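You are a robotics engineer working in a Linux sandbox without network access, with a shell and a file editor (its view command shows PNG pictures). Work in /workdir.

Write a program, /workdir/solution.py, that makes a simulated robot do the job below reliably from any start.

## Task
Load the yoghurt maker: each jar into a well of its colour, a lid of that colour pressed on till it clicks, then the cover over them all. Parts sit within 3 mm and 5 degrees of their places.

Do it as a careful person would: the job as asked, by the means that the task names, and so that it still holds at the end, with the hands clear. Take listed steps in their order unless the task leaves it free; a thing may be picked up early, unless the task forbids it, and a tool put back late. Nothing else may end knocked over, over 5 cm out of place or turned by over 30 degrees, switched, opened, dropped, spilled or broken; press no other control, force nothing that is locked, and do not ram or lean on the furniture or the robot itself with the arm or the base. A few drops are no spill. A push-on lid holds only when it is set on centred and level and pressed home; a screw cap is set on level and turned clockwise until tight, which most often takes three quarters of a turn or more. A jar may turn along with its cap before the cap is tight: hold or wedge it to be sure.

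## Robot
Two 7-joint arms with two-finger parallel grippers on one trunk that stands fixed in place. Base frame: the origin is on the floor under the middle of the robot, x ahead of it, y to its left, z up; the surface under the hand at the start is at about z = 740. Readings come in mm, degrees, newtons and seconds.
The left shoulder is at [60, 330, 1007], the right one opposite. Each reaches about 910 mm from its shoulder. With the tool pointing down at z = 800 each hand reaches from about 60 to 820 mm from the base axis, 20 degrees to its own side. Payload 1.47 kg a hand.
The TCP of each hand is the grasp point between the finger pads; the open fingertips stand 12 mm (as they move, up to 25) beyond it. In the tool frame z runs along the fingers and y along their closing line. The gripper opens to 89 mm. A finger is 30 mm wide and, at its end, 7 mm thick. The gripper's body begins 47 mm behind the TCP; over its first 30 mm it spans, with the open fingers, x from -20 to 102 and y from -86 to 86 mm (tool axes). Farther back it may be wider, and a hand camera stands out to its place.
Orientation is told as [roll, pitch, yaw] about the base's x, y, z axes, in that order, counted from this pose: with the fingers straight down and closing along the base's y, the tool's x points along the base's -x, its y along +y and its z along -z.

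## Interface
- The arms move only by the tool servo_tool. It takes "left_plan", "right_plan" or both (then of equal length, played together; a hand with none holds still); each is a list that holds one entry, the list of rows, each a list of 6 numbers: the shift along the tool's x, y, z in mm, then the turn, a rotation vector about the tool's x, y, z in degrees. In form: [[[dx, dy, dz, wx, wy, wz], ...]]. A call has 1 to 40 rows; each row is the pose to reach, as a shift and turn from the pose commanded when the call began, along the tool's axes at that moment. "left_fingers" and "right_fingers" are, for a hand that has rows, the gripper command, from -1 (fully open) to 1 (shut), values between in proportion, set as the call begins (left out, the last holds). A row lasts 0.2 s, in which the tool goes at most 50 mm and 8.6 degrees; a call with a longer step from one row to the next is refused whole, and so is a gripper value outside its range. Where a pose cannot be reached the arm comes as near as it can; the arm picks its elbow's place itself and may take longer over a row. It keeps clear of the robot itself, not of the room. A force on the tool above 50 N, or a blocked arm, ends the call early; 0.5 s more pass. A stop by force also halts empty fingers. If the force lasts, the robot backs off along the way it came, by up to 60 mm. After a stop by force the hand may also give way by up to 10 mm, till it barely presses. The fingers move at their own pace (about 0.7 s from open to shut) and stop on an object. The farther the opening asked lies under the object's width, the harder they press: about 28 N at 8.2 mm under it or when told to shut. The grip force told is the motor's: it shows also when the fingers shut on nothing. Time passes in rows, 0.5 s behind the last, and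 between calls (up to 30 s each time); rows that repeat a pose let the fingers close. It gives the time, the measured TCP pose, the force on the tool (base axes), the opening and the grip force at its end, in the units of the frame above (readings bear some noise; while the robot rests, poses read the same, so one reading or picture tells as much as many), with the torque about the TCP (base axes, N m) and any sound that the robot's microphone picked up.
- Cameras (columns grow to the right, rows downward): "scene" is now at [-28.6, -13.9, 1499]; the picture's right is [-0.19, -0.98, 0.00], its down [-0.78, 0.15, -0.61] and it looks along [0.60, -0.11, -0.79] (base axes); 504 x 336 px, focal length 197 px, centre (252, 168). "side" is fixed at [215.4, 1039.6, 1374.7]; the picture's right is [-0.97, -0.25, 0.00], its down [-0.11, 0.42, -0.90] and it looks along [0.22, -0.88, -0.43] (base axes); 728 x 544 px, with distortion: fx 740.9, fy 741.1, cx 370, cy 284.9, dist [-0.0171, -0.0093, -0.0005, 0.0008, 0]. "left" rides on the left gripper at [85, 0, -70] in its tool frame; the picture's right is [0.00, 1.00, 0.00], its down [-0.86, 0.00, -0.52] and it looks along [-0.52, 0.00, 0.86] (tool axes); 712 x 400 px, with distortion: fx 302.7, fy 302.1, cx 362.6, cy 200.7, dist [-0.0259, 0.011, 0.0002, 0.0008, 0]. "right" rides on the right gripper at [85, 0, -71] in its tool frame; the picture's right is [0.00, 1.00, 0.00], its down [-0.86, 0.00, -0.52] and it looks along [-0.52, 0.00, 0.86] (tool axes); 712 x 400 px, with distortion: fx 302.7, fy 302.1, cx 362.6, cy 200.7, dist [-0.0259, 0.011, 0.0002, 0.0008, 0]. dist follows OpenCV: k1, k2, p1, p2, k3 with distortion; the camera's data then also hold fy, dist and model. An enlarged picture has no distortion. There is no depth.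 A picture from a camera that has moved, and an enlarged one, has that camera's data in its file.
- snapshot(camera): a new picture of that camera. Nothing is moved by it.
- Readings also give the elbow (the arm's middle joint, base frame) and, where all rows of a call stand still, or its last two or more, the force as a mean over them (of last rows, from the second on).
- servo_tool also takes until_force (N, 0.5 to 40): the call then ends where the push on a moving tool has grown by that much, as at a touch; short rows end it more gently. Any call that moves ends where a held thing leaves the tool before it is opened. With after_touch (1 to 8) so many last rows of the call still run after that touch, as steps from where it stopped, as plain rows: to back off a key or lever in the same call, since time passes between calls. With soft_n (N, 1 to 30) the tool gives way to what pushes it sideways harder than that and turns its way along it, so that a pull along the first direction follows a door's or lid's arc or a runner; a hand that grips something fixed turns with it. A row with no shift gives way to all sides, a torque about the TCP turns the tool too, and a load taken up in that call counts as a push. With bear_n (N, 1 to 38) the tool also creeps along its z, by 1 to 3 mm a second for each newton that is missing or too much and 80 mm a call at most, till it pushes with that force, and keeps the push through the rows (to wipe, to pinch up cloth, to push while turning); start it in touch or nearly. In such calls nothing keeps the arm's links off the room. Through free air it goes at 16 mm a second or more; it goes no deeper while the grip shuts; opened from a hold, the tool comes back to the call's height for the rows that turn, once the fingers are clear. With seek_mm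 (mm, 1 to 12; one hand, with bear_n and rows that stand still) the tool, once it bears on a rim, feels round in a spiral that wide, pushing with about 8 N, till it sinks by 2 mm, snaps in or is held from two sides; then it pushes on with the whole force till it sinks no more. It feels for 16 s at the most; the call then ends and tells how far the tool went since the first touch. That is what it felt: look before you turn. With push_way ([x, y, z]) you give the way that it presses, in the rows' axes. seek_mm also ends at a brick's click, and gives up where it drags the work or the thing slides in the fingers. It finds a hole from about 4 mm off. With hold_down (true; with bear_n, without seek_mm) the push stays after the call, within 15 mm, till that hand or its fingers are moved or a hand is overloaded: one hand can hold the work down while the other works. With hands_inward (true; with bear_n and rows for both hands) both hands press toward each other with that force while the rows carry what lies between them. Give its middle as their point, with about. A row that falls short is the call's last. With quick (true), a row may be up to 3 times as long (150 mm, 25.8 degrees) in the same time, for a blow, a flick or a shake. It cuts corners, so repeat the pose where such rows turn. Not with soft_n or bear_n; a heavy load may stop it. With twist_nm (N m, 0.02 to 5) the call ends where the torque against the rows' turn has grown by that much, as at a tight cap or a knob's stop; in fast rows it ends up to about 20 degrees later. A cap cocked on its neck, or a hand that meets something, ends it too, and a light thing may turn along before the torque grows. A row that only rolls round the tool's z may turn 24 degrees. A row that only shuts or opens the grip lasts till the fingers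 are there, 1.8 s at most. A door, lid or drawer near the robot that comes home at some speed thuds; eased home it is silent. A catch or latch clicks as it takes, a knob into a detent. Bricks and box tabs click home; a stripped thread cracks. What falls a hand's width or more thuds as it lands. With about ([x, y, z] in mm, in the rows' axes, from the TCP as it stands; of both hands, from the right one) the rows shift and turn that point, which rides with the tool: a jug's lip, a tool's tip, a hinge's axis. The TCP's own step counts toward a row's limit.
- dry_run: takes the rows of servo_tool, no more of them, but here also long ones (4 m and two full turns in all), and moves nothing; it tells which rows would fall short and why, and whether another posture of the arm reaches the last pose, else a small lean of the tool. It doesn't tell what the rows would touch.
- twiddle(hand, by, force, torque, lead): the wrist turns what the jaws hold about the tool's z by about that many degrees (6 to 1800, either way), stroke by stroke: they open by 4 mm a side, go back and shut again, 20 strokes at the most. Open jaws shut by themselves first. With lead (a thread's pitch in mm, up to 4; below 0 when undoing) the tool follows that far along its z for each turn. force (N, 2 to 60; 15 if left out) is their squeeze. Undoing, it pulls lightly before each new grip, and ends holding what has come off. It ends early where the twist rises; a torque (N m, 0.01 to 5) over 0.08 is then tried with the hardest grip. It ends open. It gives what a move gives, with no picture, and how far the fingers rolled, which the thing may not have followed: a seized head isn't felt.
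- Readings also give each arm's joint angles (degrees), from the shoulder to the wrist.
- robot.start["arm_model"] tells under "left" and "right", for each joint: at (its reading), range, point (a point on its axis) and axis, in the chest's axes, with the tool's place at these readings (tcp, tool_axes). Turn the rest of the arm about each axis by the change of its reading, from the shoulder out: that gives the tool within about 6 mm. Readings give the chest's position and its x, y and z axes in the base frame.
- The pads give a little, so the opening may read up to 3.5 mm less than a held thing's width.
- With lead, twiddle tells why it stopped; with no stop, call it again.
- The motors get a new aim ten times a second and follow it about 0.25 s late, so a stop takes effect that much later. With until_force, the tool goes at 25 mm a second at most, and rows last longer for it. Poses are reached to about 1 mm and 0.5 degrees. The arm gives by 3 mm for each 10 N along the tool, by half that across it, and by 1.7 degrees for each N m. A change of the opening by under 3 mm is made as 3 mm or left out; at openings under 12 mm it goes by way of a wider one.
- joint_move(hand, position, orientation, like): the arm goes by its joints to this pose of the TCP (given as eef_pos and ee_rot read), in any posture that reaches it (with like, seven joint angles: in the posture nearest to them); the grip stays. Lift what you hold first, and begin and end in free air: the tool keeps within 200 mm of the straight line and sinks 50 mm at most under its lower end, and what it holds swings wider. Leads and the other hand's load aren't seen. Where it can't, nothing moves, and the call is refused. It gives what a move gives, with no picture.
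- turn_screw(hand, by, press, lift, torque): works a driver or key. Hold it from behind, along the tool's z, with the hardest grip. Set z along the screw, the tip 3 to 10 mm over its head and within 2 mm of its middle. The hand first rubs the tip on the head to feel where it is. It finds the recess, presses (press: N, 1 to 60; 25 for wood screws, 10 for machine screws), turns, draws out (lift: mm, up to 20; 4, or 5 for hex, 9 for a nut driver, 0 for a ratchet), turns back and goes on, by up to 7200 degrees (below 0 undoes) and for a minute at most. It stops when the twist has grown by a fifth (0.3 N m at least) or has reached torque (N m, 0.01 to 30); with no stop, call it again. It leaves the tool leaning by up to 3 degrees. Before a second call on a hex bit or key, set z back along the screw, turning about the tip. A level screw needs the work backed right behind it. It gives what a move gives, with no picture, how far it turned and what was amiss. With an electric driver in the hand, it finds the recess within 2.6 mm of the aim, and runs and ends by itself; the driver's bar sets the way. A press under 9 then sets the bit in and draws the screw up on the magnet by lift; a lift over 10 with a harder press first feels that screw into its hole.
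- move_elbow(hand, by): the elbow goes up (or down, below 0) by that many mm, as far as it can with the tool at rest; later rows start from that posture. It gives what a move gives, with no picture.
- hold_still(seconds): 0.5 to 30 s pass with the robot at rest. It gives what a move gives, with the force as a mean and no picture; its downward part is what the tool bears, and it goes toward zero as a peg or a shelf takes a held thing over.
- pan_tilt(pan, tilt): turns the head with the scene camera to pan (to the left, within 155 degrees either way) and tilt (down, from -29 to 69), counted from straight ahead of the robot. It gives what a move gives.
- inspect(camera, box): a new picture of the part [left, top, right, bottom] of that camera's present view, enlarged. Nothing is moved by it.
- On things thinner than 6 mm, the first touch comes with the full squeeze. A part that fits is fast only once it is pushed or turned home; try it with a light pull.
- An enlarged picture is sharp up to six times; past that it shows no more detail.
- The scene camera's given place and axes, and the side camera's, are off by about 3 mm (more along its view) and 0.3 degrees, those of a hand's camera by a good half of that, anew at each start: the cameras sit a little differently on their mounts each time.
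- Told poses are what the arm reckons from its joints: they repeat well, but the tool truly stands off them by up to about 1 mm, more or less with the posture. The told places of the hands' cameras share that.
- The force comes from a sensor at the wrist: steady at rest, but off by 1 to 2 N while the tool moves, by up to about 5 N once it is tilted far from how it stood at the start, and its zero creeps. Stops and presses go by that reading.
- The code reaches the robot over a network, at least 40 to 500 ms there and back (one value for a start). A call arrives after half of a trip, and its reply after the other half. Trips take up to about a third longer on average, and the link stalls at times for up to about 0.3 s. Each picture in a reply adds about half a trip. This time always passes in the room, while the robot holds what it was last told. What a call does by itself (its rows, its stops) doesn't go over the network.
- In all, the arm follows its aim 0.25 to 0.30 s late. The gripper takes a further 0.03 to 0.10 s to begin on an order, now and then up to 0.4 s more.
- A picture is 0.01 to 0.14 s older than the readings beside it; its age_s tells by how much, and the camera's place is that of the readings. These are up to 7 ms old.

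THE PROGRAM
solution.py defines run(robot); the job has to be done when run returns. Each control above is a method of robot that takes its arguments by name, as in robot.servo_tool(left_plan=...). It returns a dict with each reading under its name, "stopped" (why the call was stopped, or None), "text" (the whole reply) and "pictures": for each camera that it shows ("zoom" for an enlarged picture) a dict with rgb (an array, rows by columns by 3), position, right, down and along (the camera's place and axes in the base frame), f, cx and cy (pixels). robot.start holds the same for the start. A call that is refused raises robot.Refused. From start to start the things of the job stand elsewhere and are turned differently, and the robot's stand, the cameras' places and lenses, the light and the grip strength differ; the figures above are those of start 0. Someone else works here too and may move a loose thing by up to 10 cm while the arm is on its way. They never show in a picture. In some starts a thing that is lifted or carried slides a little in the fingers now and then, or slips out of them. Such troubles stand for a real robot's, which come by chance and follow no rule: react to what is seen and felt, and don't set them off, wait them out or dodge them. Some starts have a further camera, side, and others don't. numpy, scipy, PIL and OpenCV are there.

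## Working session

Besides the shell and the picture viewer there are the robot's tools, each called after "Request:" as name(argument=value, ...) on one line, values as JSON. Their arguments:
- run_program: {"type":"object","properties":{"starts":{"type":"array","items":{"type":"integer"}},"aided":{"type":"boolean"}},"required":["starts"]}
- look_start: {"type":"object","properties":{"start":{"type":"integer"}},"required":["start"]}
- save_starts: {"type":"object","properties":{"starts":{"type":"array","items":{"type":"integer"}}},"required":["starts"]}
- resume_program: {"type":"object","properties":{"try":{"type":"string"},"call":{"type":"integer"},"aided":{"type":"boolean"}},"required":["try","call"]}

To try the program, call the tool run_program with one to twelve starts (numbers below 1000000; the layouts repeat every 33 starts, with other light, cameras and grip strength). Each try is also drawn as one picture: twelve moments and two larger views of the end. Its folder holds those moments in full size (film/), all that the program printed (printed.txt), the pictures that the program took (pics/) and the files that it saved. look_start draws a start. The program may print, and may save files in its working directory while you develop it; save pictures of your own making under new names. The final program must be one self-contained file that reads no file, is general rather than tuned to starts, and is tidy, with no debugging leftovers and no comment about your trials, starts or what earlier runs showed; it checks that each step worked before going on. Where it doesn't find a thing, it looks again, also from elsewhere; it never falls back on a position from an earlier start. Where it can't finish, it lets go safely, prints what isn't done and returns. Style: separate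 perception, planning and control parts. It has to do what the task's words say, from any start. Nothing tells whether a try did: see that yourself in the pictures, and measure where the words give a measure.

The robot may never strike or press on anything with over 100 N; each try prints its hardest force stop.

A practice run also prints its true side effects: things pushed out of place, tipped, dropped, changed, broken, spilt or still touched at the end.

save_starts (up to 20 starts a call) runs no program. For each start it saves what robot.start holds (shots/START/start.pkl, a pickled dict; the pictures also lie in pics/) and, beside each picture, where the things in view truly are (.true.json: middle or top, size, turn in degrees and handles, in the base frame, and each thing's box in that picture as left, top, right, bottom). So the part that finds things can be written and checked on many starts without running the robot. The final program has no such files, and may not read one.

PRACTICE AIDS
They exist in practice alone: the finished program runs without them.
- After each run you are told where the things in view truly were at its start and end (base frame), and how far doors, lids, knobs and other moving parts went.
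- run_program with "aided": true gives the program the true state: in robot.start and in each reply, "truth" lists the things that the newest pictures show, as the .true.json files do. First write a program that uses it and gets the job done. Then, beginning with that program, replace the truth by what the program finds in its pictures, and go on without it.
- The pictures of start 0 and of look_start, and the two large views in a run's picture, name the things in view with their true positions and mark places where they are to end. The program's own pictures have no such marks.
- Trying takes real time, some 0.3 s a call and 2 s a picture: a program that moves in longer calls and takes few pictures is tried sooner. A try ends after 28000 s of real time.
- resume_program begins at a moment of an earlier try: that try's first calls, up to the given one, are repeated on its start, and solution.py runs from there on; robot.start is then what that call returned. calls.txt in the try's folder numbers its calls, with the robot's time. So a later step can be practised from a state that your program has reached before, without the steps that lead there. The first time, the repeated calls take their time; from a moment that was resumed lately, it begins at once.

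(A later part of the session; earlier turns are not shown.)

```bash
cd /workdir; cat src/2_planning.py
```

```text
# ======================================================================================
# Planning: which part next, with which hand, held how, and along which way
# A pose is [x, y, z, heading, tilt] of the TCP, see attitude().
# ======================================================================================

TILTS = np.arange(-15.0, 56.0, 5.0)            # for taking upright parts
TURNS = np.arange(-110.0, 111.0, 5.0)          # headings, counted from the arm's own direction
HAND_TILTS = np.arange(-35.0, 66.0, 5.0)       # all that keep the hand's body off the table
LYING_WAYS = np.arange(0.0, 360.0, 15.0)       # that a lying jar's mouth may face
LYING_HOLDS = [(0, 90, 0), (180, -90, 0), (90, 0, 1), (-90, 0, -1)]   # heading from that way, lean, by_ends
WRIST_TURN = 140.0                             # as far as the wrist turns either way
MAX_TILT = {"jar": 55.0, "lid": 40.0, "cover": 45.0}
MAX_SEATING_TILT = {"jar": 30.0, "lid": 35.0, "cover": 45.0}
LIFT = {"jar": 85.0, "lid": 45.0, "cover": 120.0}   # rise over a spot that must be in reach
NO_WAY = 1000.0
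STAGING_COST = 9.0
WRIST_R = 50.0
MOVED_BY = 100.0                               # how far someone may have moved a thing unseen


class Reach:
    """An arm's reach, from the lengths in the robot's own arm model."""

    def __init__(self, model, chest):
        points = np.array(model["point"])
        self.shoulder = points[0] + chest
        self.upper_arm, self.forearm = np.linalg.norm(points[[3, 4]] - points[[0, 3]], axis=1)
        to_tcp = np.array(model["tcp"]) - points[4]
        self.tool = abs(to_tcp @ model["axis"][6])
        self.offset = np.sqrt(to_tcp @ to_tcp - self.tool ** 2)
        self.barred = []             # poses that the arm turned out not to manage

    def wrist(self, tcp, axes):
        z = axes[..., 2]
        out = tcp - self.tool * z - self.shoulder
        across = out - (out * z).sum(-1, keepdims=True) * z
        return self.shoulder + out - self.offset * unit(across)

    def spare(self, tcp, axes):
        """How much farther the arm could stretch."""
        return self.upper_arm + self.forearm - np.linalg.norm(self.wrist(tcp, axes) - self.shoulder, axis=-1)

    def bend(self, tcp, axes):
        """The sines of the wrist's bend downward and sideways, added, with the elbow up.
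        Well below 0 the wrist has to spin round, and runs into its ends."""
        out = self.wrist(tcp, axes) - self.shoulder
        span, ahead = np.linalg.norm(out, axis=-1, keepdims=True), unit(out * (1, 1, 0))
        cosine = (self.forearm ** 2 + span ** 2 - self.upper_arm ** 2) / (2 * self.forearm * span)
        slope = np.arcsin(out[..., 2:] / span) - np.arccos(np.clip(cosine, -1, 1))
        under, aside = np.sin(slope) * ahead - np.cos(slope) * UP, np.cross(UP, ahead)
        return (axes[..., 2] * under).sum(axis=-1) + abs((axes[..., 2] * aside).sum(axis=-1))

    def direction(self, point):
        return bearing(point[:3] - self.shoulder)

    def allows(self, poses):
        allowed = np.ones(len(poses), bool)
        for pose in self.barred:
            allowed &= (flat_distance(poses, pose) > 15) | (abs(poses[:, 3:] - pose[3:]) > (13, 3)).any(axis=1)
        return allowed


def box_points(low, high, spacing):
    """Points on a box's faces."""
    axes = [np.linspace(a, b, int(np.ceil((b - a) / spacing)) + 1) for a, b in zip(low, high)]
    grid = np.stack(np.meshgrid(*axes), axis=-1).reshape(-1, 3)
    return grid[(np.isclose(grid, low) | np.isclose(grid, high)).any(axis=1)]


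@functools.lru_cache(maxsize=None)
def hand_points(opening, spacing):
    """Points on the hand's surface, in the tool frame."""
    boxes = [*finger_boxes(opening),
             ((-20, -45, -77), (20, 45, -47)), ((-30, -opening / 2 - 30, -92), (30, opening / 2 + 30, -77)),
             ((-38, -52, -150), (38, 52, -92)), ((-56, -17, -125), (-30, 17, -77)),
             ((-38, -38, -285), (38, 38, -150))]
    points = [box_points(low, high, spacing if i < 4 else max(spacing, 7 if i < 11 else 13))
              for i, (low, high) in enumerate(boxes)]
    camera = box_points((-14, -14, -14), (14, 14, 14), 7)
    points.append(Rotation.from_euler("y", -31, degrees=True).apply(camera) + (91.5, 0, -82))
    points.append(np.linspace((88, 0, -80), (38, 0, -111), 6))
    return np.vstack(points)


def upright_grip(part, tilt):
    """The grip on an upright part at that tilt: as deep as what lies under the fingers allows."""
    sin, cos = np.sin(np.radians(tilt)), np.cos(np.radians(tilt))
    along = float(np.clip(-tilt / 4.5, -8, 8))      # the part's axis crosses the fingertips here
    corner = (FINGER_HALF_WIDTH - FINGER_CORNER_R) * abs(sin) + along * sin + FINGER_CORNER_R * (1 - cos)
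    height = {"jar": 29.0, "lid": 2.2 + corner, "cover": COVER_H + 3.0 + corner}[part.kind]
    return Grip(part, np.array([along - height * sin, 0, fingertip(GRIP_WIDTH[part.kind]) + height * cos]), tilt)


def middle_grip(jar, tilt, by_ends):
    """A grip on the jar's middle, for taking it while it lies."""
    grip = Grip(jar, np.zeros(3), tilt, by_ends)
    grip.offset = np.array([0, 0, fingertip(grip.width) - 9]) - JAR_H / 2 * grip.axes[:, 2]
    return grip


def pressing_pose(point, heading, tilt):
    """The pose in which the lowest part of the shut fingertips touches that point."""
    lower_side = -np.sign(tilt) if abs(tilt) > 2 else 0
    corner = attitude(heading, tilt) @ (lower_side * (FINGER_HALF_WIDTH - FINGER_CORNER_R), 0, fingertip(0) - FINGER_CORNER_R)
    return np.array([*(point + FINGER_CORNER_R * UP - corner), heading, tilt])


def raised(pose, by):
    return pose + [0, 0, by, 0, 0]


def column_gaps(points, columns):
    """Distance of each point (rows) from each column (last axis); below 0 inside it."""
    out = np.hypot(points[..., 0, None] - columns[:, 0], points[..., 1, None] - columns[:, 1])
    out -= columns[:, 2]
    over = points[..., 2, None] - columns[:, 4]
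    return np.where((out > 0) & (over > 0), np.hypot(out, over), np.maximum(out, over))


def penalty(value, least, ample, weight):
    """0 where the value is ample, `weight` where it is the least allowed, NO_WAY under that."""
    return np.where(value < least, NO_WAY, weight * np.clip((ample - value) / (ample - least), 0, 1) ** 2)


def cheapest(costs):
    return np.unravel_index(costs.argmin(), costs.shape)


class Stances:
    """The ways (grips by headings) for one hand to hold a part on one spot, with their costs.

    `fixed` columns are always in the way; `others` only when costs() is told so.
    """

    def __init__(self, reach, room, grips, spot, headings, fixed, others=(), lean=0.0, seating=False):
        kind, turns = grips[0].part.kind, wrapped(np.array(headings) - reach.direction(spot))
        self.headings = reach.direction(spot) + turns
        others = np.reshape(others, (-1, 5))
        columns = np.vstack([others, fixed])
        gaps = np.full((len(grips), len(turns), len(columns)), 15.0)
        self.own = np.full(gaps.shape[:2], NO_WAY)
        opening = grips[0].width + (RELEASE_GAP if seating else APPROACH_GAP[kind])
        for i, grip in enumerate(grips):
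            poses, tilt = grip.pose(spot, self.headings, lean), grip.tilt - lean
            axes, tcp = attitude(self.headings, tilt), poses[:, :3]
            spare = np.minimum(reach.spare(tcp, axes), reach.spare(tcp + LIFT[kind] * UP, axes) + 4)
            ok = np.flatnonzero((spare > 0) & (abs(turns) <= WRIST_TURN) & reach.allows(poses))
            if not len(ok) or not HAND_TILTS[0] <= tilt <= (MAX_SEATING_TILT[kind] if seating else HAND_TILTS[-1]):
                continue
            axes, tcp = axes[ok], tcp[ok]
            wrist = reach.wrist(tcp, axes)
            coarse = hand_points(opening, 12) @ axes.transpose(0, 2, 1) + tcp[:, None]
            space = np.minimum(room.clearance(coarse).min(axis=1), room.clearance(wrist) - WRIST_R)
            self.own[i, ok] = (penalty(spare[ok], 10, 40, 4) + penalty(space, 5, 25, 12)
                               + penalty(reach.bend(tcp, axes), -0.25, 0.15, 6)
                               + (tilt / (25 if tilt > 0 else 10)) ** 2 + (turns[ok] / 80) ** 2)
            local = hand_points(opening, 4)
            height = tcp[0, 2] + local @ axes[0, 2]
            points = local @ axes.transpose(0, 2, 1) + tcp[:, None]
            for k, column in enumerate(columns):
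                low = height < column[4] + 15
                extent = flat_distance(points[0, low], spot).max() if low.any() else -1e3
                gap = column_gaps(wrist, column[None])[:, 0] - WRIST_R
                if flat_distance(column, spot) < extent + column[2] + 15:
                    gap = np.minimum(gap, column_gaps(points[:, low], column[None]).min(axis=(1, 2)))
                gaps[i, ok, k] = np.minimum(gap, 15)
        self.gaps = gaps[..., :len(others)]
        self.fixed_gap = gaps[..., len(others):].min(axis=-1)

    def costs(self, present=()):
        gap = self.fixed_gap
        if np.any(present):
            gap = np.minimum(gap, self.gaps[..., present].min(axis=-1))
        return self.own + penalty(gap, 2.5, 10, 8)

    def heading(self, grip_index, present=()):
        return self.headings[self.costs(present)[grip_index].argmin()]


@dataclass
class Placing:
    """Where a held part rests, and how: the arguments of Grip.pose()."""
    spot: np.ndarray
    heading: float
    lean: float = 0.0

    def pose(self, grip, height=0.0):
        return raised(grip.pose(self.spot, self.heading, self.lean), height)

    def up(self, grip):
        """The way from the part's underside to its top."""
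        return attitude(*self.pose(grip)[3:]) @ grip.axes[:, 2]

    def following(self, grip):
        """This placing, moved to where the part is now known to be."""
        turned = wrapped(bearing(grip.part.up) - bearing(self.up(grip))) if grip.part.lying else 0
        return Placing(grip.part.spot, self.heading + turned, self.lean)


@dataclass
class Transfer:
    """One hand takes a part and sets it into `seat` or, with none, down to be taken anew."""
    side: str
    grip: Grip
    source: Placing
    target: Placing
    seat: Seat = None


class Planner:
    def __init__(self, reaches):
        self.reaches = reaches

    def upright_stances(self, world, part, spot, fixed, others=(), seating=False):
        grips = [upright_grip(part, tilt) for tilt in TILTS[TILTS <= MAX_TILT[part.kind]]]
        return [Stances(reach, world.room, grips, spot, reach.direction(spot) + TURNS, fixed, others, seating=seating)
                for reach in self.reaches.values()]

    def next_transfer(self, world, kind):
        """The next step toward seating all parts of that kind, or None."""
        wanted = {seat.colour for seat in world.maker.vacant(kind)}
        parts = [part for part in world.loose if part.kind == kind and part.colour in wanted]
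        for part in parts:
            transfer = part.lying and self.righting(world, part)
            if transfer:
                return transfer
        return self.seating(world, [part for part in parts if not part.lying], world.maker.vacant(kind))

    def seating(self, world, parts, seats):
        """The first step of the cheapest order in which to seat these parts, or None.

        Parts still lying about and parts already seated both hem the hand in, so the order
        matters; all orders are searched.
        """
        places = [world.maker.part_in(seat) for seat in seats]
        fixed = world.columns(without=parts)
        others = [p.columns()[0] for p in parts + places]
        table = [self.upright_stances(world, p, p.spot, fixed, others, p in places) for p in parts + places]
        count = len(parts)

        @functools.lru_cache(maxsize=None)
        def by_tilt(index, present):
            return np.array([stances.costs(np.array(present)).min(axis=1) for stances in table[index]])

        def options(present):
            for i in np.flatnonzero(present[:count]):
                lifted = present[:i] + (False,) + present[i + 1:]
                for j, place in enumerate(places, count):
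                    blocked = any(flat_distance(p.base, place.base) < JAR_R for p in itertools.compress(parts, lifted))
                    if not present[j] and not blocked and place.colour == parts[i].colour:
                        pick, put = by_tilt(i, lifted), by_tilt(j, lifted)
                        crowding = 0.1 * sum(present[:count])
                        staged = pick.min() + put.min() + crowding + STAGING_COST * (1 + 3 * parts[i].times_staged)
                        rest = remaining(lifted[:j] + (True,) + lifted[j + 1:])
                        late = 2.0 * parts[i].setbacks * sum(lifted[:count])
                        for cost, direct in (((pick + put).min(), True), (staged, False)):
                            yield cost + rest + late, cost, i, j, lifted, direct

        @functools.lru_cache(maxsize=None)
        def remaining(present):
            return min((option[0] for option in options(present)), default=0.0)

        for _, cost, i, j, lifted, direct in sorted(options((True,) * count + (False,) * len(seats))):
            if cost >= NO_WAY:
                continue
            pick, put, mask = by_tilt(i, lifted), by_tilt(j, lifted), np.array(lifted)
            if direct:
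                hand, t = cheapest(pick + put)
                target, seat = Placing(places[j - count].base, table[j][hand].heading(t, mask)), seats[j - count]
            else:
                (hand, t, target), seat = self.staging(world, parts[i], pick, put), None
            if target:
                source = Placing(parts[i].spot, table[i][hand].heading(t, mask))
                return Transfer(SIDES[hand], upright_grip(parts[i], TILTS[t]), source, target, seat)
        return None

    def staging(self, world, part, pick, put):
        """Hand, tilt and placing that take a part to a spot from which it can then be seated."""
        best_cost, best = NO_WAY, (None, None, None)
        for spot in self.free_spots(world, part):
            stances = self.upright_stances(world, part, spot, world.columns(without=[part]))
            there = np.array([each.costs().min(axis=1) for each in stances])
            cost = (pick + there).min() + (there + put).min()
            if cost < best_cost:
                hand, t = cheapest(pick + there)
                best_cost, best = cost, (hand, t, Placing(spot, stances[hand].heading(t)))
        return best

    def righting(self, world, jar):
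        """A transfer that stands a toppled jar up, or else lays it so that the next one can."""
        fixed, spots = world.columns(without=[jar]), self.free_spots(world, jar)
        ways, onward = [], NO_WAY        # the cost of standing it up, by spot and by the way that it lies
        for (side, reach), (turn, lean, by_ends) in itertools.product(self.reaches.items(), LYING_HOLDS):
            grips = [middle_grip(jar, tilt + lean, by_ends) for tilt in HAND_TILTS]
            pick = Stances(reach, world.room, grips, jar.spot, [bearing(jar.up) + turn], fixed, lean=lean)
            if by_ends and pick.costs().min() >= NO_WAY:
                continue
            for put_lean in (0,) if by_ends else (0, lean):
                put = [Stances(reach, world.room, grips, spot, LYING_WAYS + turn, fixed, lean=put_lean) for spot in spots]
                costs = np.reshape([each.costs() for each in put], (-1, len(grips), len(LYING_WAYS)))
                ways.append((side, grips, Placing(jar.spot, pick.headings[0], lean), put, put_lean, costs + pick.costs()))
                if put_lean:
                    onward = np.minimum(onward, (costs + standing_up).min(axis=1, keepdims=True))
                standing_up = costs.min(axis=(0, 2), initial=NO_WAY)[:, None]
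        best_cost, best = NO_WAY, None
        for side, grips, source, put, put_lean, costs in ways:
            if put_lean or grips[0].by_ends:
                costs = costs + onward + STAGING_COST * (1 + 3 * jar.times_staged + grips[0].by_ends ** 2)
            if costs.min(initial=NO_WAY) < best_cost:
                spot, grip, way = cheapest(costs)
                target = Placing(spots[spot], put[spot].headings[way], put_lean)
                best_cost, best = costs.min(), Transfer(side, grips[grip], source, target)
        return best

    def resting_places(self, world, side, grip, lean):
        """Placings on the table for a part that is already held, the handiest first."""
        reach, fixed, found = self.reaches[side], world.columns(without=[grip.part]), []
        for spot in self.free_spots(world, grip.part):
            stances = Stances(reach, world.room, [grip], spot, reach.direction(spot) + TURNS, fixed, lean=lean)
            if stances.costs().min() < NO_WAY:
                found.append((stances.costs().min(), Placing(spot, stances.heading(0), lean)))
        return [placing for _, placing in sorted(found, key=lambda each: each[0])]

    def free_spots(self, world, part, most=10):
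        """Roomy spots among those where parts have stood, the handiest for both arms first."""
        known = np.array(world.known_table)[:, :2]
        grid = np.mgrid[known[:, 0].min():known[:, 0].max():10, known[:, 1].min():known[:, 1].max():10]
        grid = grid.reshape(2, -1).T
        faces = ConvexHull(known, qhull_options="QJ").equations
        grid = grid[(grid @ faces[:, :2].T + faces[:, 2] < 0).all(axis=1)]
        spots = np.column_stack([grid, np.full(len(grid), world.table_z)])
        space = column_gaps(spots, world.columns(without=[part])).min(axis=1) - part.columns()[0][2]
        far = np.max([flat_distance(spots, reach.shoulder) for reach in self.reaches.values()], axis=0)
        merit = np.minimum(space, 45) - 0.3 * np.maximum(far - 620, 0) - 0.02 * flat_distance(spots, part.base)
        chosen = []
        for index in np.argsort(-merit):
            if space[index] > 14 and all(flat_distance(spots[index], s) > 35 for s in chosen):
                chosen.append(spots[index])
                if len(chosen) == most:
                    break
        return chosen

    def routes(self, world, side, start, goal, opening, grip=None):
        """Ways from start to goal that lead over everything: up, across and down; the safest first."""
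        reach, points = self.reaches[side], hand_points(round(opening), 12)
        if grip:
            rim = RADIUS[grip.part.kind] * level(np.arange(0, 360, 10.0))
            points = np.vstack([points, grip.offset + np.vstack([rim, rim + HEIGHT[grip.part.kind] * UP]) @ grip.axes.T])
        columns = world.columns(without=[grip.part] if grip else [])
        for margin, pulled_in in ((MOVED_BY, 0), (0, 0), (0, 80)):
            for height in np.arange(min(start[2], goal[2]), world.table_z + 360, 8.0):
                first, last = raised(start, max(height - start[2], 0)), raised(goal, max(height - goal[2], 0))
                middle = (first + last) / 2
                middle[:3] -= pulled_in * level(reach.direction(middle))
                poses = np.vstack([np.linspace(first, middle, 14), np.linspace(middle, last, 14)])
                tcp, axes = poses[:, :3], attitude(poses[:, 3], poses[:, 4])
                cloud, spare = points @ axes.transpose(0, 2, 1) + tcp[:, None], reach.spare(tcp, axes)
                over = min(column_gaps(cloud, columns + (0, 0, margin, 0, 0)).min(), cloud[..., 2].min() - world.table_z)
                space = np.minimum(world.room.clearance(cloud).min(axis=1),
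                                   world.room.clearance(reach.wrist(tcp, axes)) - WRIST_R)
                if (over > 16 and spare.min() > min(8, spare[0] - 1)
                        and space.min() > min(20, space[0] - 2, space[-1] - 2)):
                    yield [first, middle, last, goal] if pulled_in else [first, last, goal]
                    break
```

```bash
cd /workdir; cat src/3a_arm.py
```

```text
# ======================================================================================
# Control: moving the arms, and checking each step
# ======================================================================================

BRISK, GENTLE, CAREFUL, CREEP = (40.0, 7.5), (24.0, 5.5), (4.0, 2.0), (1.2, 1.0)   # mm, degrees a row
MAX_ROWS, MAX_TURN = 40, 120.0       # of one call
SETTLING_ROWS = 2
SHUT = 0.0
HOME_POSTURE = [0.0, -30.0, 0.0, 130.0, 0.0, 85.0, 0.0]    # elbow up, every joint far from its ends
MAX_SHOULDER_TURN = 60.0             # from that posture, before the arm counts as wound up


class Setback(Exception):
    """A step did not go as planned; the table has to be looked over again."""


class OutOfReach(Setback):
    """The arm does not get to the pose that it is sent to."""


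class Arm:
    """One arm and its camera. Rows count from the commanded pose, so that is tracked (`aim`)."""

    def __init__(self, robot, side):
        self.robot, self.side = robot, side
        self.grip = self.source = None           # what it holds, and where it took that
        self.clicked = False
        self.reach = Reach(robot.start["arm_model"][side], np.array(robot.start["chest position"]))
        self.read(robot.start)
        self.camera = Camera(robot.start["pictures"][side], self.position, self.axes)
        self.aim = self.position, self.axes
        outward = 1 if side == "left" else -1
        self.heading = self.reach.direction(self.position) + outward * self.joints[6]
        self.rest = np.array([*(self.reach.shoulder + (300, 90 * outward, 70)), 0, 0])

    def call(self, control, **arguments):
        try:
            reply = getattr(self.robot, control)(**arguments)
        except self.robot.Refused as refusal:
            raise Setback(f"the robot refused a call: {refusal}") from refusal
        self.clicked |= bool(re.search(r"heard.*(snap|click)", reply["text"]))
        return reply

    def read(self, reply):
        self.position = np.array(reply[f"{self.side}_eef_pos"], float)
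        self.angles, self.joints = reply[f"{self.side}_ee_rot"], reply[f"{self.side}_joint angles"]
        self.axes = Rotation.from_euler("xyz", self.angles, degrees=True).as_matrix() @ np.diag([-1.0, 1.0, -1.0])
        self.force = np.array(reply[f"{self.side}_force"], float)
        self.opening = reply[f"{self.side}_opening"]

    @property
    def pose(self):
        """The commanded pose; its heading counts on past a half turn, as the wrist does."""
        position, (x, y, z) = self.aim[0], self.aim[1].T
        turned = wrapped(np.degrees(np.arctan2(y[0], -y[1])) - self.heading)
        return np.array([*position, self.heading + turned, np.degrees(np.arctan2(x[2], -z[2]))])

    @property
    def wound_up(self):
        return abs(self.joints[0]) > MAX_SHOULDER_TURN

    def unwind(self):
        """Take up the home posture at the present pose, if the robot finds a way to it."""
        with contextlib.suppress(Setback):
            self.read(self.call("joint_move", hand=self.side, position=self.position.tolist(),
                                orientation=list(self.angles), like=HOME_POSTURE))
            self.aim = self.position, self.axes

    def picture(self):
        return self.call("snapshot", camera=self.side)["pictures"][self.side]

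    def look(self):
        """A view from here, with the arm at rest and free. Later moves count from its pose."""
        view = View(self.picture(), self.camera, self.opening)
        self.aim = view.tool_position, view.tool_axes
        return view

    def plan(self, poses):
        """The poses as the argument of a servo call."""
        position, axes = self.aim
        turns = Rotation.from_matrix(axes.T @ attitude(poses[:, 3], poses[:, 4])).as_rotvec(degrees=True)
        return {f"{self.side}_plan": [np.hstack([(poses[:, :3] - position) @ axes, turns]).tolist()]}

    def can_follow(self, poses):
        legs = zip([self.pose, *poses], poses)
        rows = np.vstack([np.linspace(start, end, 5)[1:] for start, end in legs])
        return "short" not in self.call("dry_run", **self.plan(rows))["text"]

    def calls(self, poses, pace):
        """The way through these poses, cut into rows and those into calls."""
        last, rows = self.pose, []
        for pose in poses:
            steps = max(np.linalg.norm(pose[:3] - last[:3]) / pace[0],
                        np.linalg.norm(pose[3:] - last[3:]) / pace[1])
            if steps > 0.02 or not rows:
                rows += [*np.linspace(last, pose, int(steps) + 2)[1:], *[pose] * SETTLING_ROWS]
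            last = pose
        start, call = self.pose, []
        for row in rows:
            if len(call) == MAX_ROWS or abs(row[3] - start[3]) > MAX_TURN:
                yield np.array(call)
                start, call = call[-1], []
            call.append(row)
        yield np.array(call)

    def send(self, poses, opening=None, **options):
        """One servo call; returns why it was stopped, or None."""
        if opening is not None:
            options[f"{self.side}_fingers"] = float(np.clip(1 - 2 * opening / FULL_OPENING, -1, 1))
        reply = self.call("servo_tool", **self.plan(poses), **options)
        self.read(reply)
        self.heading = poses[-1, 3]
        self.aim = (self.position, self.axes) if reply["stopped"] else (poses[-1, :3], attitude(*poses[-1, 3:]))
        if self.grip and self.opening < self.grip.width - 8:
            part, self.grip = self.grip.part, None
            raise Setback(f"the {part} slipped out of the fingers")
        return reply["stopped"]

    def stand_still(self, opening=None):
        self.send(np.array([self.pose] * 4), opening)

    def lags(self):
        angle = Rotation.from_matrix(self.axes.T @ self.aim[1]).magnitude()
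        return np.linalg.norm(self.position - self.aim[0]) > 4 or np.degrees(angle) > 2

    def follow(self, poses, pace, opening=None):
        for call in self.calls(poses, pace):
            stopped = self.send(call, opening)
            if stopped:
                raise Setback(f"the {self.side} arm was stopped: {stopped}")

    def move(self, poses, pace, opening=None):
        """Go through the poses, in free air, and make up for what a long way leaves off."""
        self.follow(poses, pace, opening)
        if self.lags():
            self.stand_still()
            self.aim = self.position, self.axes
            self.follow(poses[-1:], CAREFUL)
        if self.lags():
            self.aim = self.position, self.axes
            raise OutOfReach(f"the {self.side} arm fell short of its goal")

    def rise(self, by, pace=CAREFUL, opening=None):
        self.move([raised(self.pose, by)], pace, opening)

    def feel(self, pose, pace, force):
        """Go toward the pose till something pushes back with that force; returns whether it did."""
        return any(self.send(call, until_force=force) for call in self.calls([pose], pace))

    def press(self, most, deepest):
        """From a touch, push down harder and harder till it clicks, then ease off again."""
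        start = self.pose
        while not self.clicked and self.force[2] < most and start[2] - self.pose[2] < deepest:
            give = np.clip(0.5 * self.force[:2], -3, 3)       # the arm bends sideways under load
            if self.send(np.linspace(self.pose, self.pose + (*give, -3.5, 0, 0), 5)[1:]):
                break
            note("press", self.clicked, self.force, self.position - start[:3], quiet=True)
        note("pressed", self.clicked, self.force, self.position - start[:3], quiet=self.clicked)
        self.send(np.linspace(self.pose, start, 7)[1:])
```

```bash
cd /workdir; cat src/3b_job.py; cat dev/build.sh dev/rec.py
```

```text
# Viewpoints (x, y, tilt) for looking the table over; neighbours of one tilt make stereo pairs.
SURVEY_HEIGHT = 1075.0
SURVEY = {"left": [(620, 300, 40), (620, 190, 40), (620, 10, 40), (520, 10, 20), (520, 190, 20), (520, 300, 20)],
          "right": [(620, -450, 40), (620, -330, 40), (620, -190, 40), (520, -190, 20), (520, -430, 20)]}
SURVEY_SHIFTS = [(0, 0, 0), (50, -55, 15), (-45, 60, 30)]      # to look again from elsewhere

HOVER = {"jar": 50.0, "lid": 40.0, "cover": 42.0}              # over the grasp, for a closer look
# Heights of a part's underside over its seat: from where on it has to be in line, and how
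# high it may come to rest and still be in.
ENTRY = {"jar": RIM_H - DECK_H, "lid": JAR_H - LID_SEAT, "cover": DECK_H - LEDGE_H}
SEATED = {"jar": 4.0, "lid": 5.5, "cover": 4.0}
IN_LINE = {"jar": 0.7, "lid": 0.5, "cover": 1.0}
SEATING_FORCE = {"jar": 9.0, "lid": 9.0, "cover": 7.0}
NUDGES = [(0, 0, 0), (0, 0, 0), (1.2, 0, 0), (-1.2, 0, 0), (0, 1.2, 0), (0, -1.2, 0)]   # for each go at a seat
TOUCH_FORCE, MAX_PRESS = 6.0, 43.0
MAX_FRUITLESS = 7                    # rounds in a row that seat nothing
MAX_REHEARSALS = 12                  # plans tried for one transfer


class Job:
    def __init__(self, robot):
        self.arms = {side: Arm(robot, side) for side in SIDES}
        self.planner = Planner({side: arm.reach for side, arm in self.arms.items()})
        self.world = None

    # ---- The whole job ----

    def do(self):
        """Load the maker as far as that can be done, and leave the hands empty and clear."""
        fruitless = 0
        while self.undone() and fruitless < MAX_FRUITLESS:
            left_to_do = self.undone()
            try:
                self.clear_hands()
                self.survey()
                if fruitless == MAX_FRUITLESS - 2:       # a jar is not to be had: close the others
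                    self.fill("lid")
                for kind in ("jar", "lid", "cover"):
                    self.fill(kind)
            except Setback as setback:
                note(f"Setback: {setback}")
            fruitless = fruitless + 1 if self.undone() == left_to_do else 0
        self.withdraw()

    def fill(self, kind):
        """Seat all parts of one kind."""
        while self.world.maker.vacant(kind):
            transfer = self.next_transfer(kind)
            arm, part = self.arms[transfer.side], transfer.grip.part
            note("transfer", transfer.side, str(part), part.spot, transfer.grip.tilt, transfer.source.heading, transfer.source.lean or 45 * transfer.grip.by_ends,
                 str(transfer.seat), transfer.target.heading, transfer.target.lean, quiet=bool(transfer.seat))
            try:
                self.pick(arm, transfer.grip, transfer.source)
                if transfer.seat:
                    self.seat(arm, transfer.seat, transfer.target.heading)
                else:
                    was_lying = part.lying
                    self.set_down(arm, transfer.target)
                    part.times_staged = 0 if was_lying and part.upright else part.times_staged + 1
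            except Setback:
                part.setbacks += 1
                raise

    def next_transfer(self, kind):
        """The planner's best transfer that the arm can make; the other hand is parked for it."""
        for _ in range(MAX_REHEARSALS):
            transfer = self.planner.next_transfer(self.world, kind)
            if not transfer:
                for arm in self.arms.values():
                    arm.reach.barred.clear()
                break
            for arm in self.arms.values():
                if arm.side != transfer.side or arm.wound_up:
                    self.park(arm)
            if self.rehearse(transfer):
                return transfer
        raise Setback(f"no {kind} for the places left is in sight and in reach")

    def rehearse(self, transfer):
        """Whether the arm gets through the whole transfer; an end that it misses is ruled out."""
        arm, grip = self.arms[transfer.side], transfer.grip
        opening, way = grip.width + APPROACH_GAP[grip.part.kind], [arm.pose]
        for placing, held in ((transfer.source, None), (transfer.target, grip)):
            routes = self.planner.routes(self.world, arm.side, way[-1], placing.pose(grip), opening, held)
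            way = next((way + route for route in routes if arm.can_follow(way[1:] + route)), None)
            if not way:
                note("barred", arm.side, str(grip.part), bool(held), placing.pose(grip))
                arm.reach.barred.append(placing.pose(grip))
                return False
        return True

    def withdraw(self):
        """Empty both hands and take them out of the way, whatever has gone before."""
        for arm in self.arms.values():
            for step in (self.put_back, self.lower_and_let_go):
                if arm.grip:
                    with contextlib.suppress(Setback):
                        step(arm)
            for _ in range(3):
                with contextlib.suppress(Setback):
                    self.park(arm)

    def undone(self):
        if not self.world:
            return ["the yoghurt maker was not found"]
        return [f"the {seat} is not in place" for seats in self.world.maker.seats.values()
                for seat in seats if not seat.filled]

    # ---- Getting about ----

    def travel(self, arm, goal, opening=None):
        """Take the hand, with what it holds, over everything to the goal."""
        routes = self.planner.routes(self.world, arm.side, arm.pose, goal, max(opening or 0, arm.opening), arm.grip)
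        route = next(filter(arm.can_follow, routes), None)
        if not route:
            raise OutOfReach(f"the {arm.side} hand has no free way")
        if np.linalg.norm(route[0] - arm.pose) > 1:
            arm.move(route[:1], GENTLE if arm.grip else BRISK)
        arm.move(route[1:], GENTLE if arm.grip else BRISK, opening)

    def approach(self, arm, grip, placing, height, opening=None):
        """Travel to that height over a placing; if the arm can't manage it, rule it out."""
        try:
            self.travel(arm, placing.pose(grip, height), opening)
        except OutOfReach:
            arm.reach.barred.append(placing.pose(grip))
            raise

    def park(self, arm):
        """Take the empty hand to its place of rest, high up and out of the other's way."""
        if np.linalg.norm(arm.pose - arm.rest) > 5:
            routes = self.planner.routes(self.world, arm.side, arm.pose, arm.rest, arm.opening) if self.world else []
            over_all = raised(arm.pose, max(SURVEY_HEIGHT - 100 - arm.pose[2], 0))
            arm.move(next(iter(routes), [over_all, arm.rest]), BRISK)
            if arm.wound_up:
                arm.unwind()

    def clear_hands(self):
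        """Set down whatever is held and take both hands out of the way."""
        for arm in self.arms.values():
            if arm.grip:
                self.put_back(arm)
        for arm in self.arms.values():
            self.park(arm)

    # ---- Looking the table over ----

    def look_round(self, shift):
        """Views from above the table, and the pairs of them that suit stereo."""
        views, pairs = [], []
        for side, viewpoints in SURVEY.items():
            arm, pictures = self.arms[side], []
            for x, y, tilt in viewpoints:
                arm.move([np.array([*np.add((x, y, SURVEY_HEIGHT), shift), 0, tilt])], BRISK, FULL_OPENING)
                pictures.append(arm.picture())
            arm.move([arm.rest], BRISK)
            if not self.world:
                arm.camera.calibrate(pictures)
            own = [View(picture, arm.camera, FULL_OPENING) for picture in pictures]
            pairs += [(own[i], own[i + 1]) for i in range(len(own) - 1) if viewpoints[i][2] == viewpoints[i + 1][2]]
            views += own
        return views, pairs

    def survey(self):
        """Find the maker, the loose parts and the room; look from elsewhere for what is missing."""
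        views, pairs, world = [], [], None
        for shift in SURVEY_SHIFTS:
            more_views, more_pairs = self.look_round(shift)
            views, pairs = views + more_views, pairs + more_pairs
            maker = find_maker(views, self.world and self.world.maker)
            if maker:
                world = World(maker, find_parts(views, maker))
                world.count_seated()
                if not world.missing():
                    break
                note("missing", world.missing())
        if not world:
            raise Setback("the yoghurt maker is not in sight")
        world.take_over(self.world)
        world.room = world.room or map_room(pairs, world)
        self.world = world

    # ---- Taking and setting down ----

    def locate(self, arm, part):
        """Bring the places of the part and of its neighbours up to date from a closer look."""
        view = arm.look()
        for other in self.world.loose:
            if other is not part and other.kind != "cover" and flat_distance(other.base, part.base) < 130:
                refit_part(view, other, self.world.columns(without=[other]))
        if not refit_part(view, part, self.world.columns(without=[part])):
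            raise Setback(f"the {part} is no longer where it was")

    def pick(self, arm, grip, source):
        """Take a part; the hand stays low over where it lay."""
        part, width = grip.part, grip.width
        self.approach(arm, grip, source, HOVER[part.kind], width + APPROACH_GAP[part.kind])
        self.locate(arm, part)
        source = source.following(grip)
        arm.move([source.pose(grip, HOVER[part.kind] - 4)], CAREFUL)
        if arm.feel(source.pose(grip), CAREFUL, TOUCH_FORCE) and arm.position[2] > source.pose(grip, 3)[2]:
            arm.reach.barred.append(source.pose(grip))
            arm.rise(20)
            raise Setback(f"something is in the fingers' way to the {part}")
        arm.stand_still(SHUT)
        if abs(arm.opening - width) > 4:
            arm.stand_still(width + APPROACH_GAP[part.kind])
            raise Setback(f"the fingers did not close on the {part}")
        arm.grip, arm.source = grip, source
        self.check_grip(arm)

    def check_grip(self, arm):
        """See where the held part sits now, as it may slide or swing; returns the view."""
        view = arm.look()
        seen = not arm.grip.by_ends and refit_grip(view, arm.grip)
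        note("grip", seen, arm.grip.offset, arm.grip.tilt, quiet=seen)
        return view

    def release(self, arm):
        """Let go and rise clear of the part."""
        grip, arm.grip = arm.grip, None
        arm.stand_still(grip.width + RELEASE_GAP)
        arm.rise(12)
        arm.rise(HOVER[grip.part.kind] - 12, GENTLE)

    def set_down(self, arm, placing):
        """Rest the held part on the table."""
        grip, part = arm.grip, arm.grip.part
        self.approach(arm, grip, placing, HOVER[part.kind])
        self.check_grip(arm)
        if not arm.feel(placing.pose(grip, 5), CAREFUL, TOUCH_FORCE):
            arm.feel(placing.pose(grip, -10), CREEP, TOUCH_FORCE)
        if arm.position[2] > placing.pose(grip, 7)[2]:
            arm.rise(15)
            raise Setback(f"something is in the way of setting the {part} down")
        rested = Part.resting(part.kind, part.colour, placing.spot, placing.up(grip))
        part.base, part.up = rested.base, rested.up
        self.release(arm)

    def put_back(self, arm):
        """Set the held part down where it came from, or else on some free spot."""
        places = self.planner.resting_places(self.world, arm.side, arm.grip, arm.source.lean)
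        if arm.source.spot[2] < self.world.table_z + 10:
            places.insert(0, arm.source)
        for placing in places:
            try:
                return self.set_down(arm, placing)
            except Setback:
                if not arm.grip:
                    raise
        raise Setback(f"there is no place to set the {arm.grip.part} down")

    def lower_and_let_go(self, arm):
        """The last resort: rest the held part on whatever is under it."""
        arm.feel(raised(arm.pose, self.world.table_z - arm.pose[2]), CAREFUL, TOUCH_FORCE)
        self.release(arm)

    # ---- Seating ----

    def sight(self, arm, seat):
        """See the held part and its seat in one picture, so that errors common to both cancel."""
        view, grip, maker = self.check_grip(arm), arm.grip, self.world.maker
        held = [] if seat.kind == "cover" else Part(seat.kind, seat.colour, view.from_tool(grip.offset)).columns()
        seen = refit_maker([view], maker, held + [p.columns()[0] for p in self.world.loose if p is not grip.part])
        if seat.kind == "lid":
            seen |= refit_jar([view], maker, maker.seats["jar"][seat.well], held)
        if not seen:
            raise Setback("the yoghurt maker is no longer where it was")
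        return maker.place(seat)

    def line_up(self, arm, seat, heading, nudge):
        """Bring the held part in line just over its seat; returns the placing that seats it."""
        for _ in range(4):
            placing = Placing(self.sight(arm, seat) + nudge, heading)
            goal = placing.pose(arm.grip, ENTRY[seat.kind] + 4)
            error = goal - arm.pose
            note("line", error, quiet=True)
            if np.hypot(*error[:2]) < IN_LINE[seat.kind] and abs(error[4]) < 1.5:
                break
            arm.move([goal], CREEP)
        return placing

    def seat(self, arm, seat, heading):
        """Carry the held part to its seat, put it in and see that it sits there."""
        grip, maker, kind = arm.grip, self.world.maker, seat.kind
        top = max(column[4] for column in maker.columns() + [p.columns()[0] for p in maker.contents()])
        clear = top + 18 - maker.place(seat)[2]
        self.approach(arm, grip, Placing(maker.place(seat), heading), clear)
        placing = Placing(self.sight(arm, seat), heading)
        arm.move([placing.pose(grip, clear - 4)], CAREFUL)
        if arm.feel(placing.pose(grip, ENTRY[kind] + 5), CAREFUL, TOUCH_FORCE):
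            arm.rise(15)
            raise Setback(f"something is in the way to the place of the {seat}")
        arm.clicked = False
        for nudge in NUDGES:
            placing = self.line_up(arm, seat, heading, nudge)
            touched = arm.feel(placing.pose(grip, -10), CREEP, SEATING_FORCE[kind])
            tilt = grip.tilt
            view = self.check_grip(arm)
            height = view.from_tool(grip.offset)[2] - placing.spot[2]
            good = touched and height < SEATED[kind] and abs(grip.tilt - tilt) < 4
            note("seat", str(seat), touched, height, grip.tilt - tilt, arm.force, quiet=good)
            if good:
                break
            arm.move([raised(arm.pose, ENTRY[kind] + 6 - min(height, ENTRY[kind]))], CAREFUL)
        else:
            raise Setback(f"the {seat} does not go in")
        grip.part.base, grip.part.up = maker.place(seat), UP
        self.release(arm)
        self.confirm(arm, grip.part, seat)
        if kind == "lid":
            self.press_home(arm, grip.part)
        self.world.count_in(grip.part, seat)

    def confirm(self, arm, part, seat):
        """See that the part, now let go, rests in its seat."""
        view, maker = arm.look(), self.world.maker
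        refit_maker([view], maker, [] if part.kind == "cover" else part.columns())
        part.base = maker.place(seat)
        others = [p.columns()[0] for p in maker.contents()] if part.kind != "cover" else []
        seen = refit_part(view, part, others, "in well")
        error = part.base - maker.place(seat)
        good = seen and np.hypot(*error[:2]) < 3 and abs(error[2]) < SEATED[part.kind]
        note("confirm", seen, error, quiet=good)
        if not good:
            raise Setback(f"the {seat} is not seen in its place")

    def press_home(self, arm, lid):
        """Push the lid down at its middle with the shut fingertips till it clicks."""
        if not arm.clicked:
            touching = pressing_pose(lid.base + LID_H * UP, *arm.pose[3:])
            arm.stand_still(SHUT)
            arm.move([raised(touching, 9)], CAREFUL)
            if arm.feel(raised(touching, -8), CREEP, TOUCH_FORCE):
                arm.press(MAX_PRESS, 45)
            arm.rise(25)
        if not arm.clicked:
            raise Setback(f"the {lid} did not click")


def note(*what, quiet=False):
    ROBOT.note(*what)
    if not quiet: print(*[np.round(w, 1) if isinstance(w, (np.ndarray, float)) else w for w in what])


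def run(robot):
    global ROBOT
    robot = ROBOT = Recorder(robot)
    job = Job(robot)
    try:
        job.do()
    finally:
        robot.save()
    for line in job.undone():
        print(f"Not done: {line}")
cd /workdir; cat src/0*.py src/1*.py src/2*.py src/3*.py > solution.py; [ "$1" = final ] || cat dev/rec.py >> solution.py; python3 -m py_compile solution.py && wc -l solution.py


import pickle, time
class Recorder:
    """Development only: logs every reply (pictures without pixels)."""
    def __init__(self, robot):
        self.robot, self.start, self.log = robot, robot.start, []
        self.Refused = robot.Refused
        self.keep('start', {}, robot.start)
    def keep(self, name, kw, reply):
        r = dict(reply)
        r['pictures'] = {c: {k: v for k, v in p.items() if k != 'rgb'} for c, p in reply.get('pictures', {}).items()}
        self.log.append((name, kw, r))
    def __getattr__(self, name):
        def call(**kw):
            reply = getattr(self.robot, name)(**kw)
            self.keep(name, kw, reply)
            return reply
        return call
    def note(self, *what):
        self.log.append(('note', {}, what))
    def save(self):
        pickle.dump(self.log, open('log.pkl', 'wb'))
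```

```bash
cd /workdir; cat dev/t20.py; echo ------; cat dev/t15.py; echo -----; cat dev/ds.py; echo ----; cat dev/t2.py
```

```text
exec(open('/workdir/dev/ds.py').read())
run='runs/019_start47'; a,b=167,194
A=load(run,only=lambda n:a<=n<=b); m=find_maker(A[2:13])
V=[v for v in A if a<=num(v)<=b and v.opening>88]
known=max(filter(None,(tmaker(v,m) for v in V)),key=lambda k:len(k.contents())); m=find_maker(V,known)
print([str(p) for p in m.contents()], m.base)
t=[t for t in V[1].truth if abs(t['centre'][2]-816)<2][0]; print(t)
around = np.vstack([m.base + radius * level(np.arange(0, 360, 3.0)) for radius in (140, 170, 200)])
o=Overhead(V,around); columns = m.columns() + [p.columns()[0] for p in m.contents()]
ev=o.evidence('jar',38.)*(flat_distance(TABLE_GRID,m.well(0))<25)[...,None]
print(o.peaks(ev,0.1,3), m.well(0))
for spot,ch,s in o.peaks(ev,0.1,3):
    p=Part('jar',COLOURS[ch],spot+38*UP)
    f=fit_part(V,p,columns,8,3,'in well'); print(f.origin,f.support,f.count)
    for az in range(0,360,60):
        up=leaning(az,12); p=Part('jar',COLOURS[ch],spot+(38+6+50)*UP-50*up,up)
        f=fit_outline(V,outline(p,'in well'),p.base,p.axes,(6,6,0),np.diag([8,8,4]),[(8,0,0),(0,8,0)],columns); print(az,f.origin,f.axes[:,2],f.support,f.count)
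ims=[]
for v in [x for x in A if num(x)==167]+V[:8]:
    u=np.clip(v.project(np.array(t['centre'])).astype(int),(70,70),(642,330)); ims.append(draw(v,[],(u[0]-70,u[1]-70,u[0]+70,u[1]+70),3))
sheet(ims,3)
print([(str(p),p.base,p.up,round(p.sureness,2)) for p in find_parts(V,m) if p.kind=='jar'])
------
"""strays test: the seats are declared vacant"""
exec(open('/workdir/dev/ds.py').read())
for arg in sys.argv[1:]:
    run,_,rng=arg.partition(':'); a,b=map(int,rng.split('-')); A=load(run,only=lambda n:a<=n<=b); m=find_maker(A[2:13])
    V=[v for v in A if a<=num(v)<=b and v.opening>88]
    known=max(filter(None,(tmaker(v,m) for v in V)),key=lambda k:len(k.contents())); m=find_maker(V,known)
    print(arg,len(V),[str(p) for p in m.contents()])
    for kinds in ((),('lid',),('jar','lid')):
        k=copy.deepcopy(m)
        for kind in kinds:
            for s in k.seats[kind][:]: s.filled=s.filled and kind=='jar' and s.well%2==0
        k=find_maker(V,k)
        around = np.vstack([m.base + radius * level(np.arange(0, 360, 3.0)) for radius in (140, 170, 200)])
        o=Overhead(V,around); columns = k.columns() + [p.columns()[0] for p in k.contents()]
        print('  ',kinds,k.base-m.base,[(str(p),round(float(s),2),int(np.argmin([flat_distance(p.base,m.well(i)) for i in range(7)])),round(float(p.base[2]-m.base[2]),1)) for s,p in standing_parts(o,k,columns) if flat_distance(p.base,m.base)<100])
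-----
"""dataset loading for development"""
import glob,pickle,os,sys,time,json
os.chdir('/workdir')
def note(*a,**k): pass
for f in sorted(glob.glob('src/[012]*.py')): exec(compile(open(f).read(),f,'exec'))
np.set_printoptions(precision=2,suppress=True,linewidth=190)
COL={'blueberry':'blue','maple':'yellow','strawberry':'red'}
def rot(rpy): return Rotation.from_euler('xyz',rpy,degrees=True).as_matrix()@np.diag([-1.,1,-1])
def kind_of(t):
    k=t['name'].split(); return k[-1],('' if k[-1] in('cover','maker') else COL.get(k[0],k[0]))
def load(run,cal=True,only=None):
    """list of hand views (with .truth,.side,.notes,.file) in order, start pictures first"""
    L=pickle.load(open(run+'/log.pkl','rb')); files=sorted((f for f in glob.glob(run+'/pics/*.png') if '/000_' not in f),key=lambda f:int(f.split('/')[-1].split('_')[0]))
    raw=[]; last=L[0][2]; notes=[]
    cams={s:Camera(last['pictures'][s],np.array(last[s+'_eef_pos']),rot(last[s+'_ee_rot'])) for s in SIDES}
    def mk(side,pic,f,r):
        raw.append((side,dict(pic,rgb=cv2.imread(f)[:,:,::-1] if not only or len(raw)<13 or only(int(f.split('/')[-1].split('_')[0])) else np.zeros((2,2,3))),f,r.get('truth'),list(notes),last[side+'_opening'])); notes.clear()
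    for s in SIDES: mk(s,last['pictures'][s],f'{run}/pics/000_{s}.png',last)
    i=0
    for n,k,r in L[1:]:
        if n=='note': notes.append(r); continue
        if 'left_eef_pos' in r: last=r
        if n in('snapshot','inspect'):
            if k['camera'] in SIDES and n=='snapshot': mk(k['camera'],r['pictures'][k['camera']],files[i],r)
            i+=1
    if cal:
        for s in SIDES: cams[s].calibrate([r[1] for r in raw if r[0]==s and r[5]>88][:4])
    out=[]
    for side,pic,f,truth,notes,o in raw:
        v=View(pic,cams[side],o); v.side,v.file,v.truth,v.notes,v.pic,v.camera=side,f,truth,notes,pic,cams[side]; out.append(v)
    return out
def truth0(run):
    from g4 import truth
    n=int(run.split('start')[1])%33; os.chdir('dev'); T=truth(n); os.chdir('..'); return T
def draw(v,E,box=None,sc=2,ok=None,im=None):
    l,t,r,b=box or (0,0,712,400)
    if im is None: im=cv2.resize(v.rgb[t:b,l:r,::-1].astype(np.uint8),None,fx=sc,fy=sc,interpolation=cv2.INTER_CUBIC)
    for e in E:
        P=e.points if hasattr(e,'points') else e
        for u in (v.project(P)+.5-[l,t])*sc-.5: cv2.circle(im,(int(round(u[0])),int(round(u[1]))),1,(0,255,0),-1)
    return im
sys.path.insert(0,'/workdir/dev')
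def tpart(t):
    k,c=kind_of(t); ce=np.array(t['centre'],float); h={'jar':32,'lid':7.3,'cover':56}[k]
    return Part(k,c,ce-[0,0,h])
def num(v): return int(v.file.split('/')[-1].split('_')[0])
def tmaker(v,m0):
    m=[t for t in v.truth if kind_of(t)[0]=='maker']
    if not m: return None
    base=np.array(m[0]['centre'],float); base[2]=740
    mk=Maker(base,m0.yaw,m0.colours)
    for t in v.truth:
        k,c=kind_of(t)
        if k in('jar','lid','cover'):
            p=tpart(t)
            for s in mk.seats[k]:
                if np.linalg.norm(mk.place(s)-p.base)<4: s.filled=True
    return mk
_cache={}
def loaded(run):
    if run not in _cache:
        _cache.clear(); V=load(run); _cache[run]=V,find_maker([v for v in V[2:13]])
    return _cache[run]
def cases(run,kind):
    """views in which a part of that kind is held"""
    V,m0=loaded(run)
    for v in V:
        if abs(v.opening-GRIP_WIDTH[kind])>1.5: continue
        T=[t for t in v.truth if kind_of(t)[0]==kind]
        if not T: continue
        t=min(T,key=lambda t:np.linalg.norm(np.array(t['centre'])-v.tool_position))
        if np.linalg.norm(np.array(t['centre'])-v.tool_position)>(40 if kind!='cover' else 90): continue
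        yield v,t,tpart(t),tmaker(v,m0)
def sheet(ims,cols,out='dev/t.png'):
    ims=list(ims)
    while len(ims)%cols: ims.append(ims[0]*0)
    cv2.imwrite(out,np.vstack([np.hstack(ims[i:i+cols]) for i in range(0,len(ims),cols)]))
def hand_frame(v):
    x,y,z=v.tool_axes.T; hd=unit(np.cross(UP,y)*(1,1,0)); hd=hd if hd@x>0 else -hd
    return np.degrees(np.arctan2(x[2],-z[2])),np.array([hd,np.cross(UP,hd),UP])
----
"""survey test: t2.py run[:from-to] ..."""
exec(open('/workdir/dev/ds.py').read())
def match(p,T):
    for i,t in enumerate(T):
        if kind_of(t)==(p.kind,p.colour) and flat_distance(t['centre'],p.centre)<7: return i
for arg in sys.argv[1:]:
    run,_,rng=arg.partition(':'); t0=time.time(); a,b=map(int,(rng or '0-0').split('-')); A=load(run,only=lambda n:a<=n<=b)
    first=[v for v in A[2:13] if v.opening>88]
    m=find_maker(first); V=first
    if rng:
        a,b=map(int,rng.split('-')); V=[v for v in A if a<=num(v)<=b and v.opening>88]
        known=next(filter(None,(tmaker(v,m) for v in V))); m=find_maker(V,known)
    if V[0].truth:
        T=[]
        for v in V:
            for t in v.truth:
                if all(np.linalg.norm(np.subtract(t['centre'],u['centre']))>4 or t['name']!=u['name'] for u in T): T.append(t)
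    else: T=truth0(run)
    t1=time.time(); P=find_parts(V,m); t2=time.time()
    M=[t for t in T if kind_of(t)[0]=='maker'][0]
    print(arg,len(V),'maker',m.base-[*M['centre'][:2],740],''.join(c[0] for c in m.colours),'t',round(t2-t1,1))
    good=[(p,match(p,T)) for p in P if match(p,T) is not None]
    for k in('jar','lid','cover'):
        g=np.array([(p.sureness,*(p.centre-T[i]['centre'])[:2]) for p,i in good if p.kind==k])
        if len(g): print('   ',k,len(g),'least',g[:,0].min().round(2),'err',abs(g[:,1:]).max(0),end=' |')
    print()
    for p,i in good:
        if p.lying: print('    lying',p,p.centre,round(bearing(p.up)),p.sureness,T[i])
    bad=[(str(p),p.lying,round(float(p.sureness),2),p.spot[:2].round().tolist()) for p in P if match(p,T) is None]
    if bad: print('    FALSE',bad)
    miss=[(t['name'],t['centre']) for i,t in enumerate(T) if i not in [i for _,i in good] and t is not M and (flat_distance(t['centre'],M['centre'])>100)]
    if miss: print('    MISSED',miss)
```

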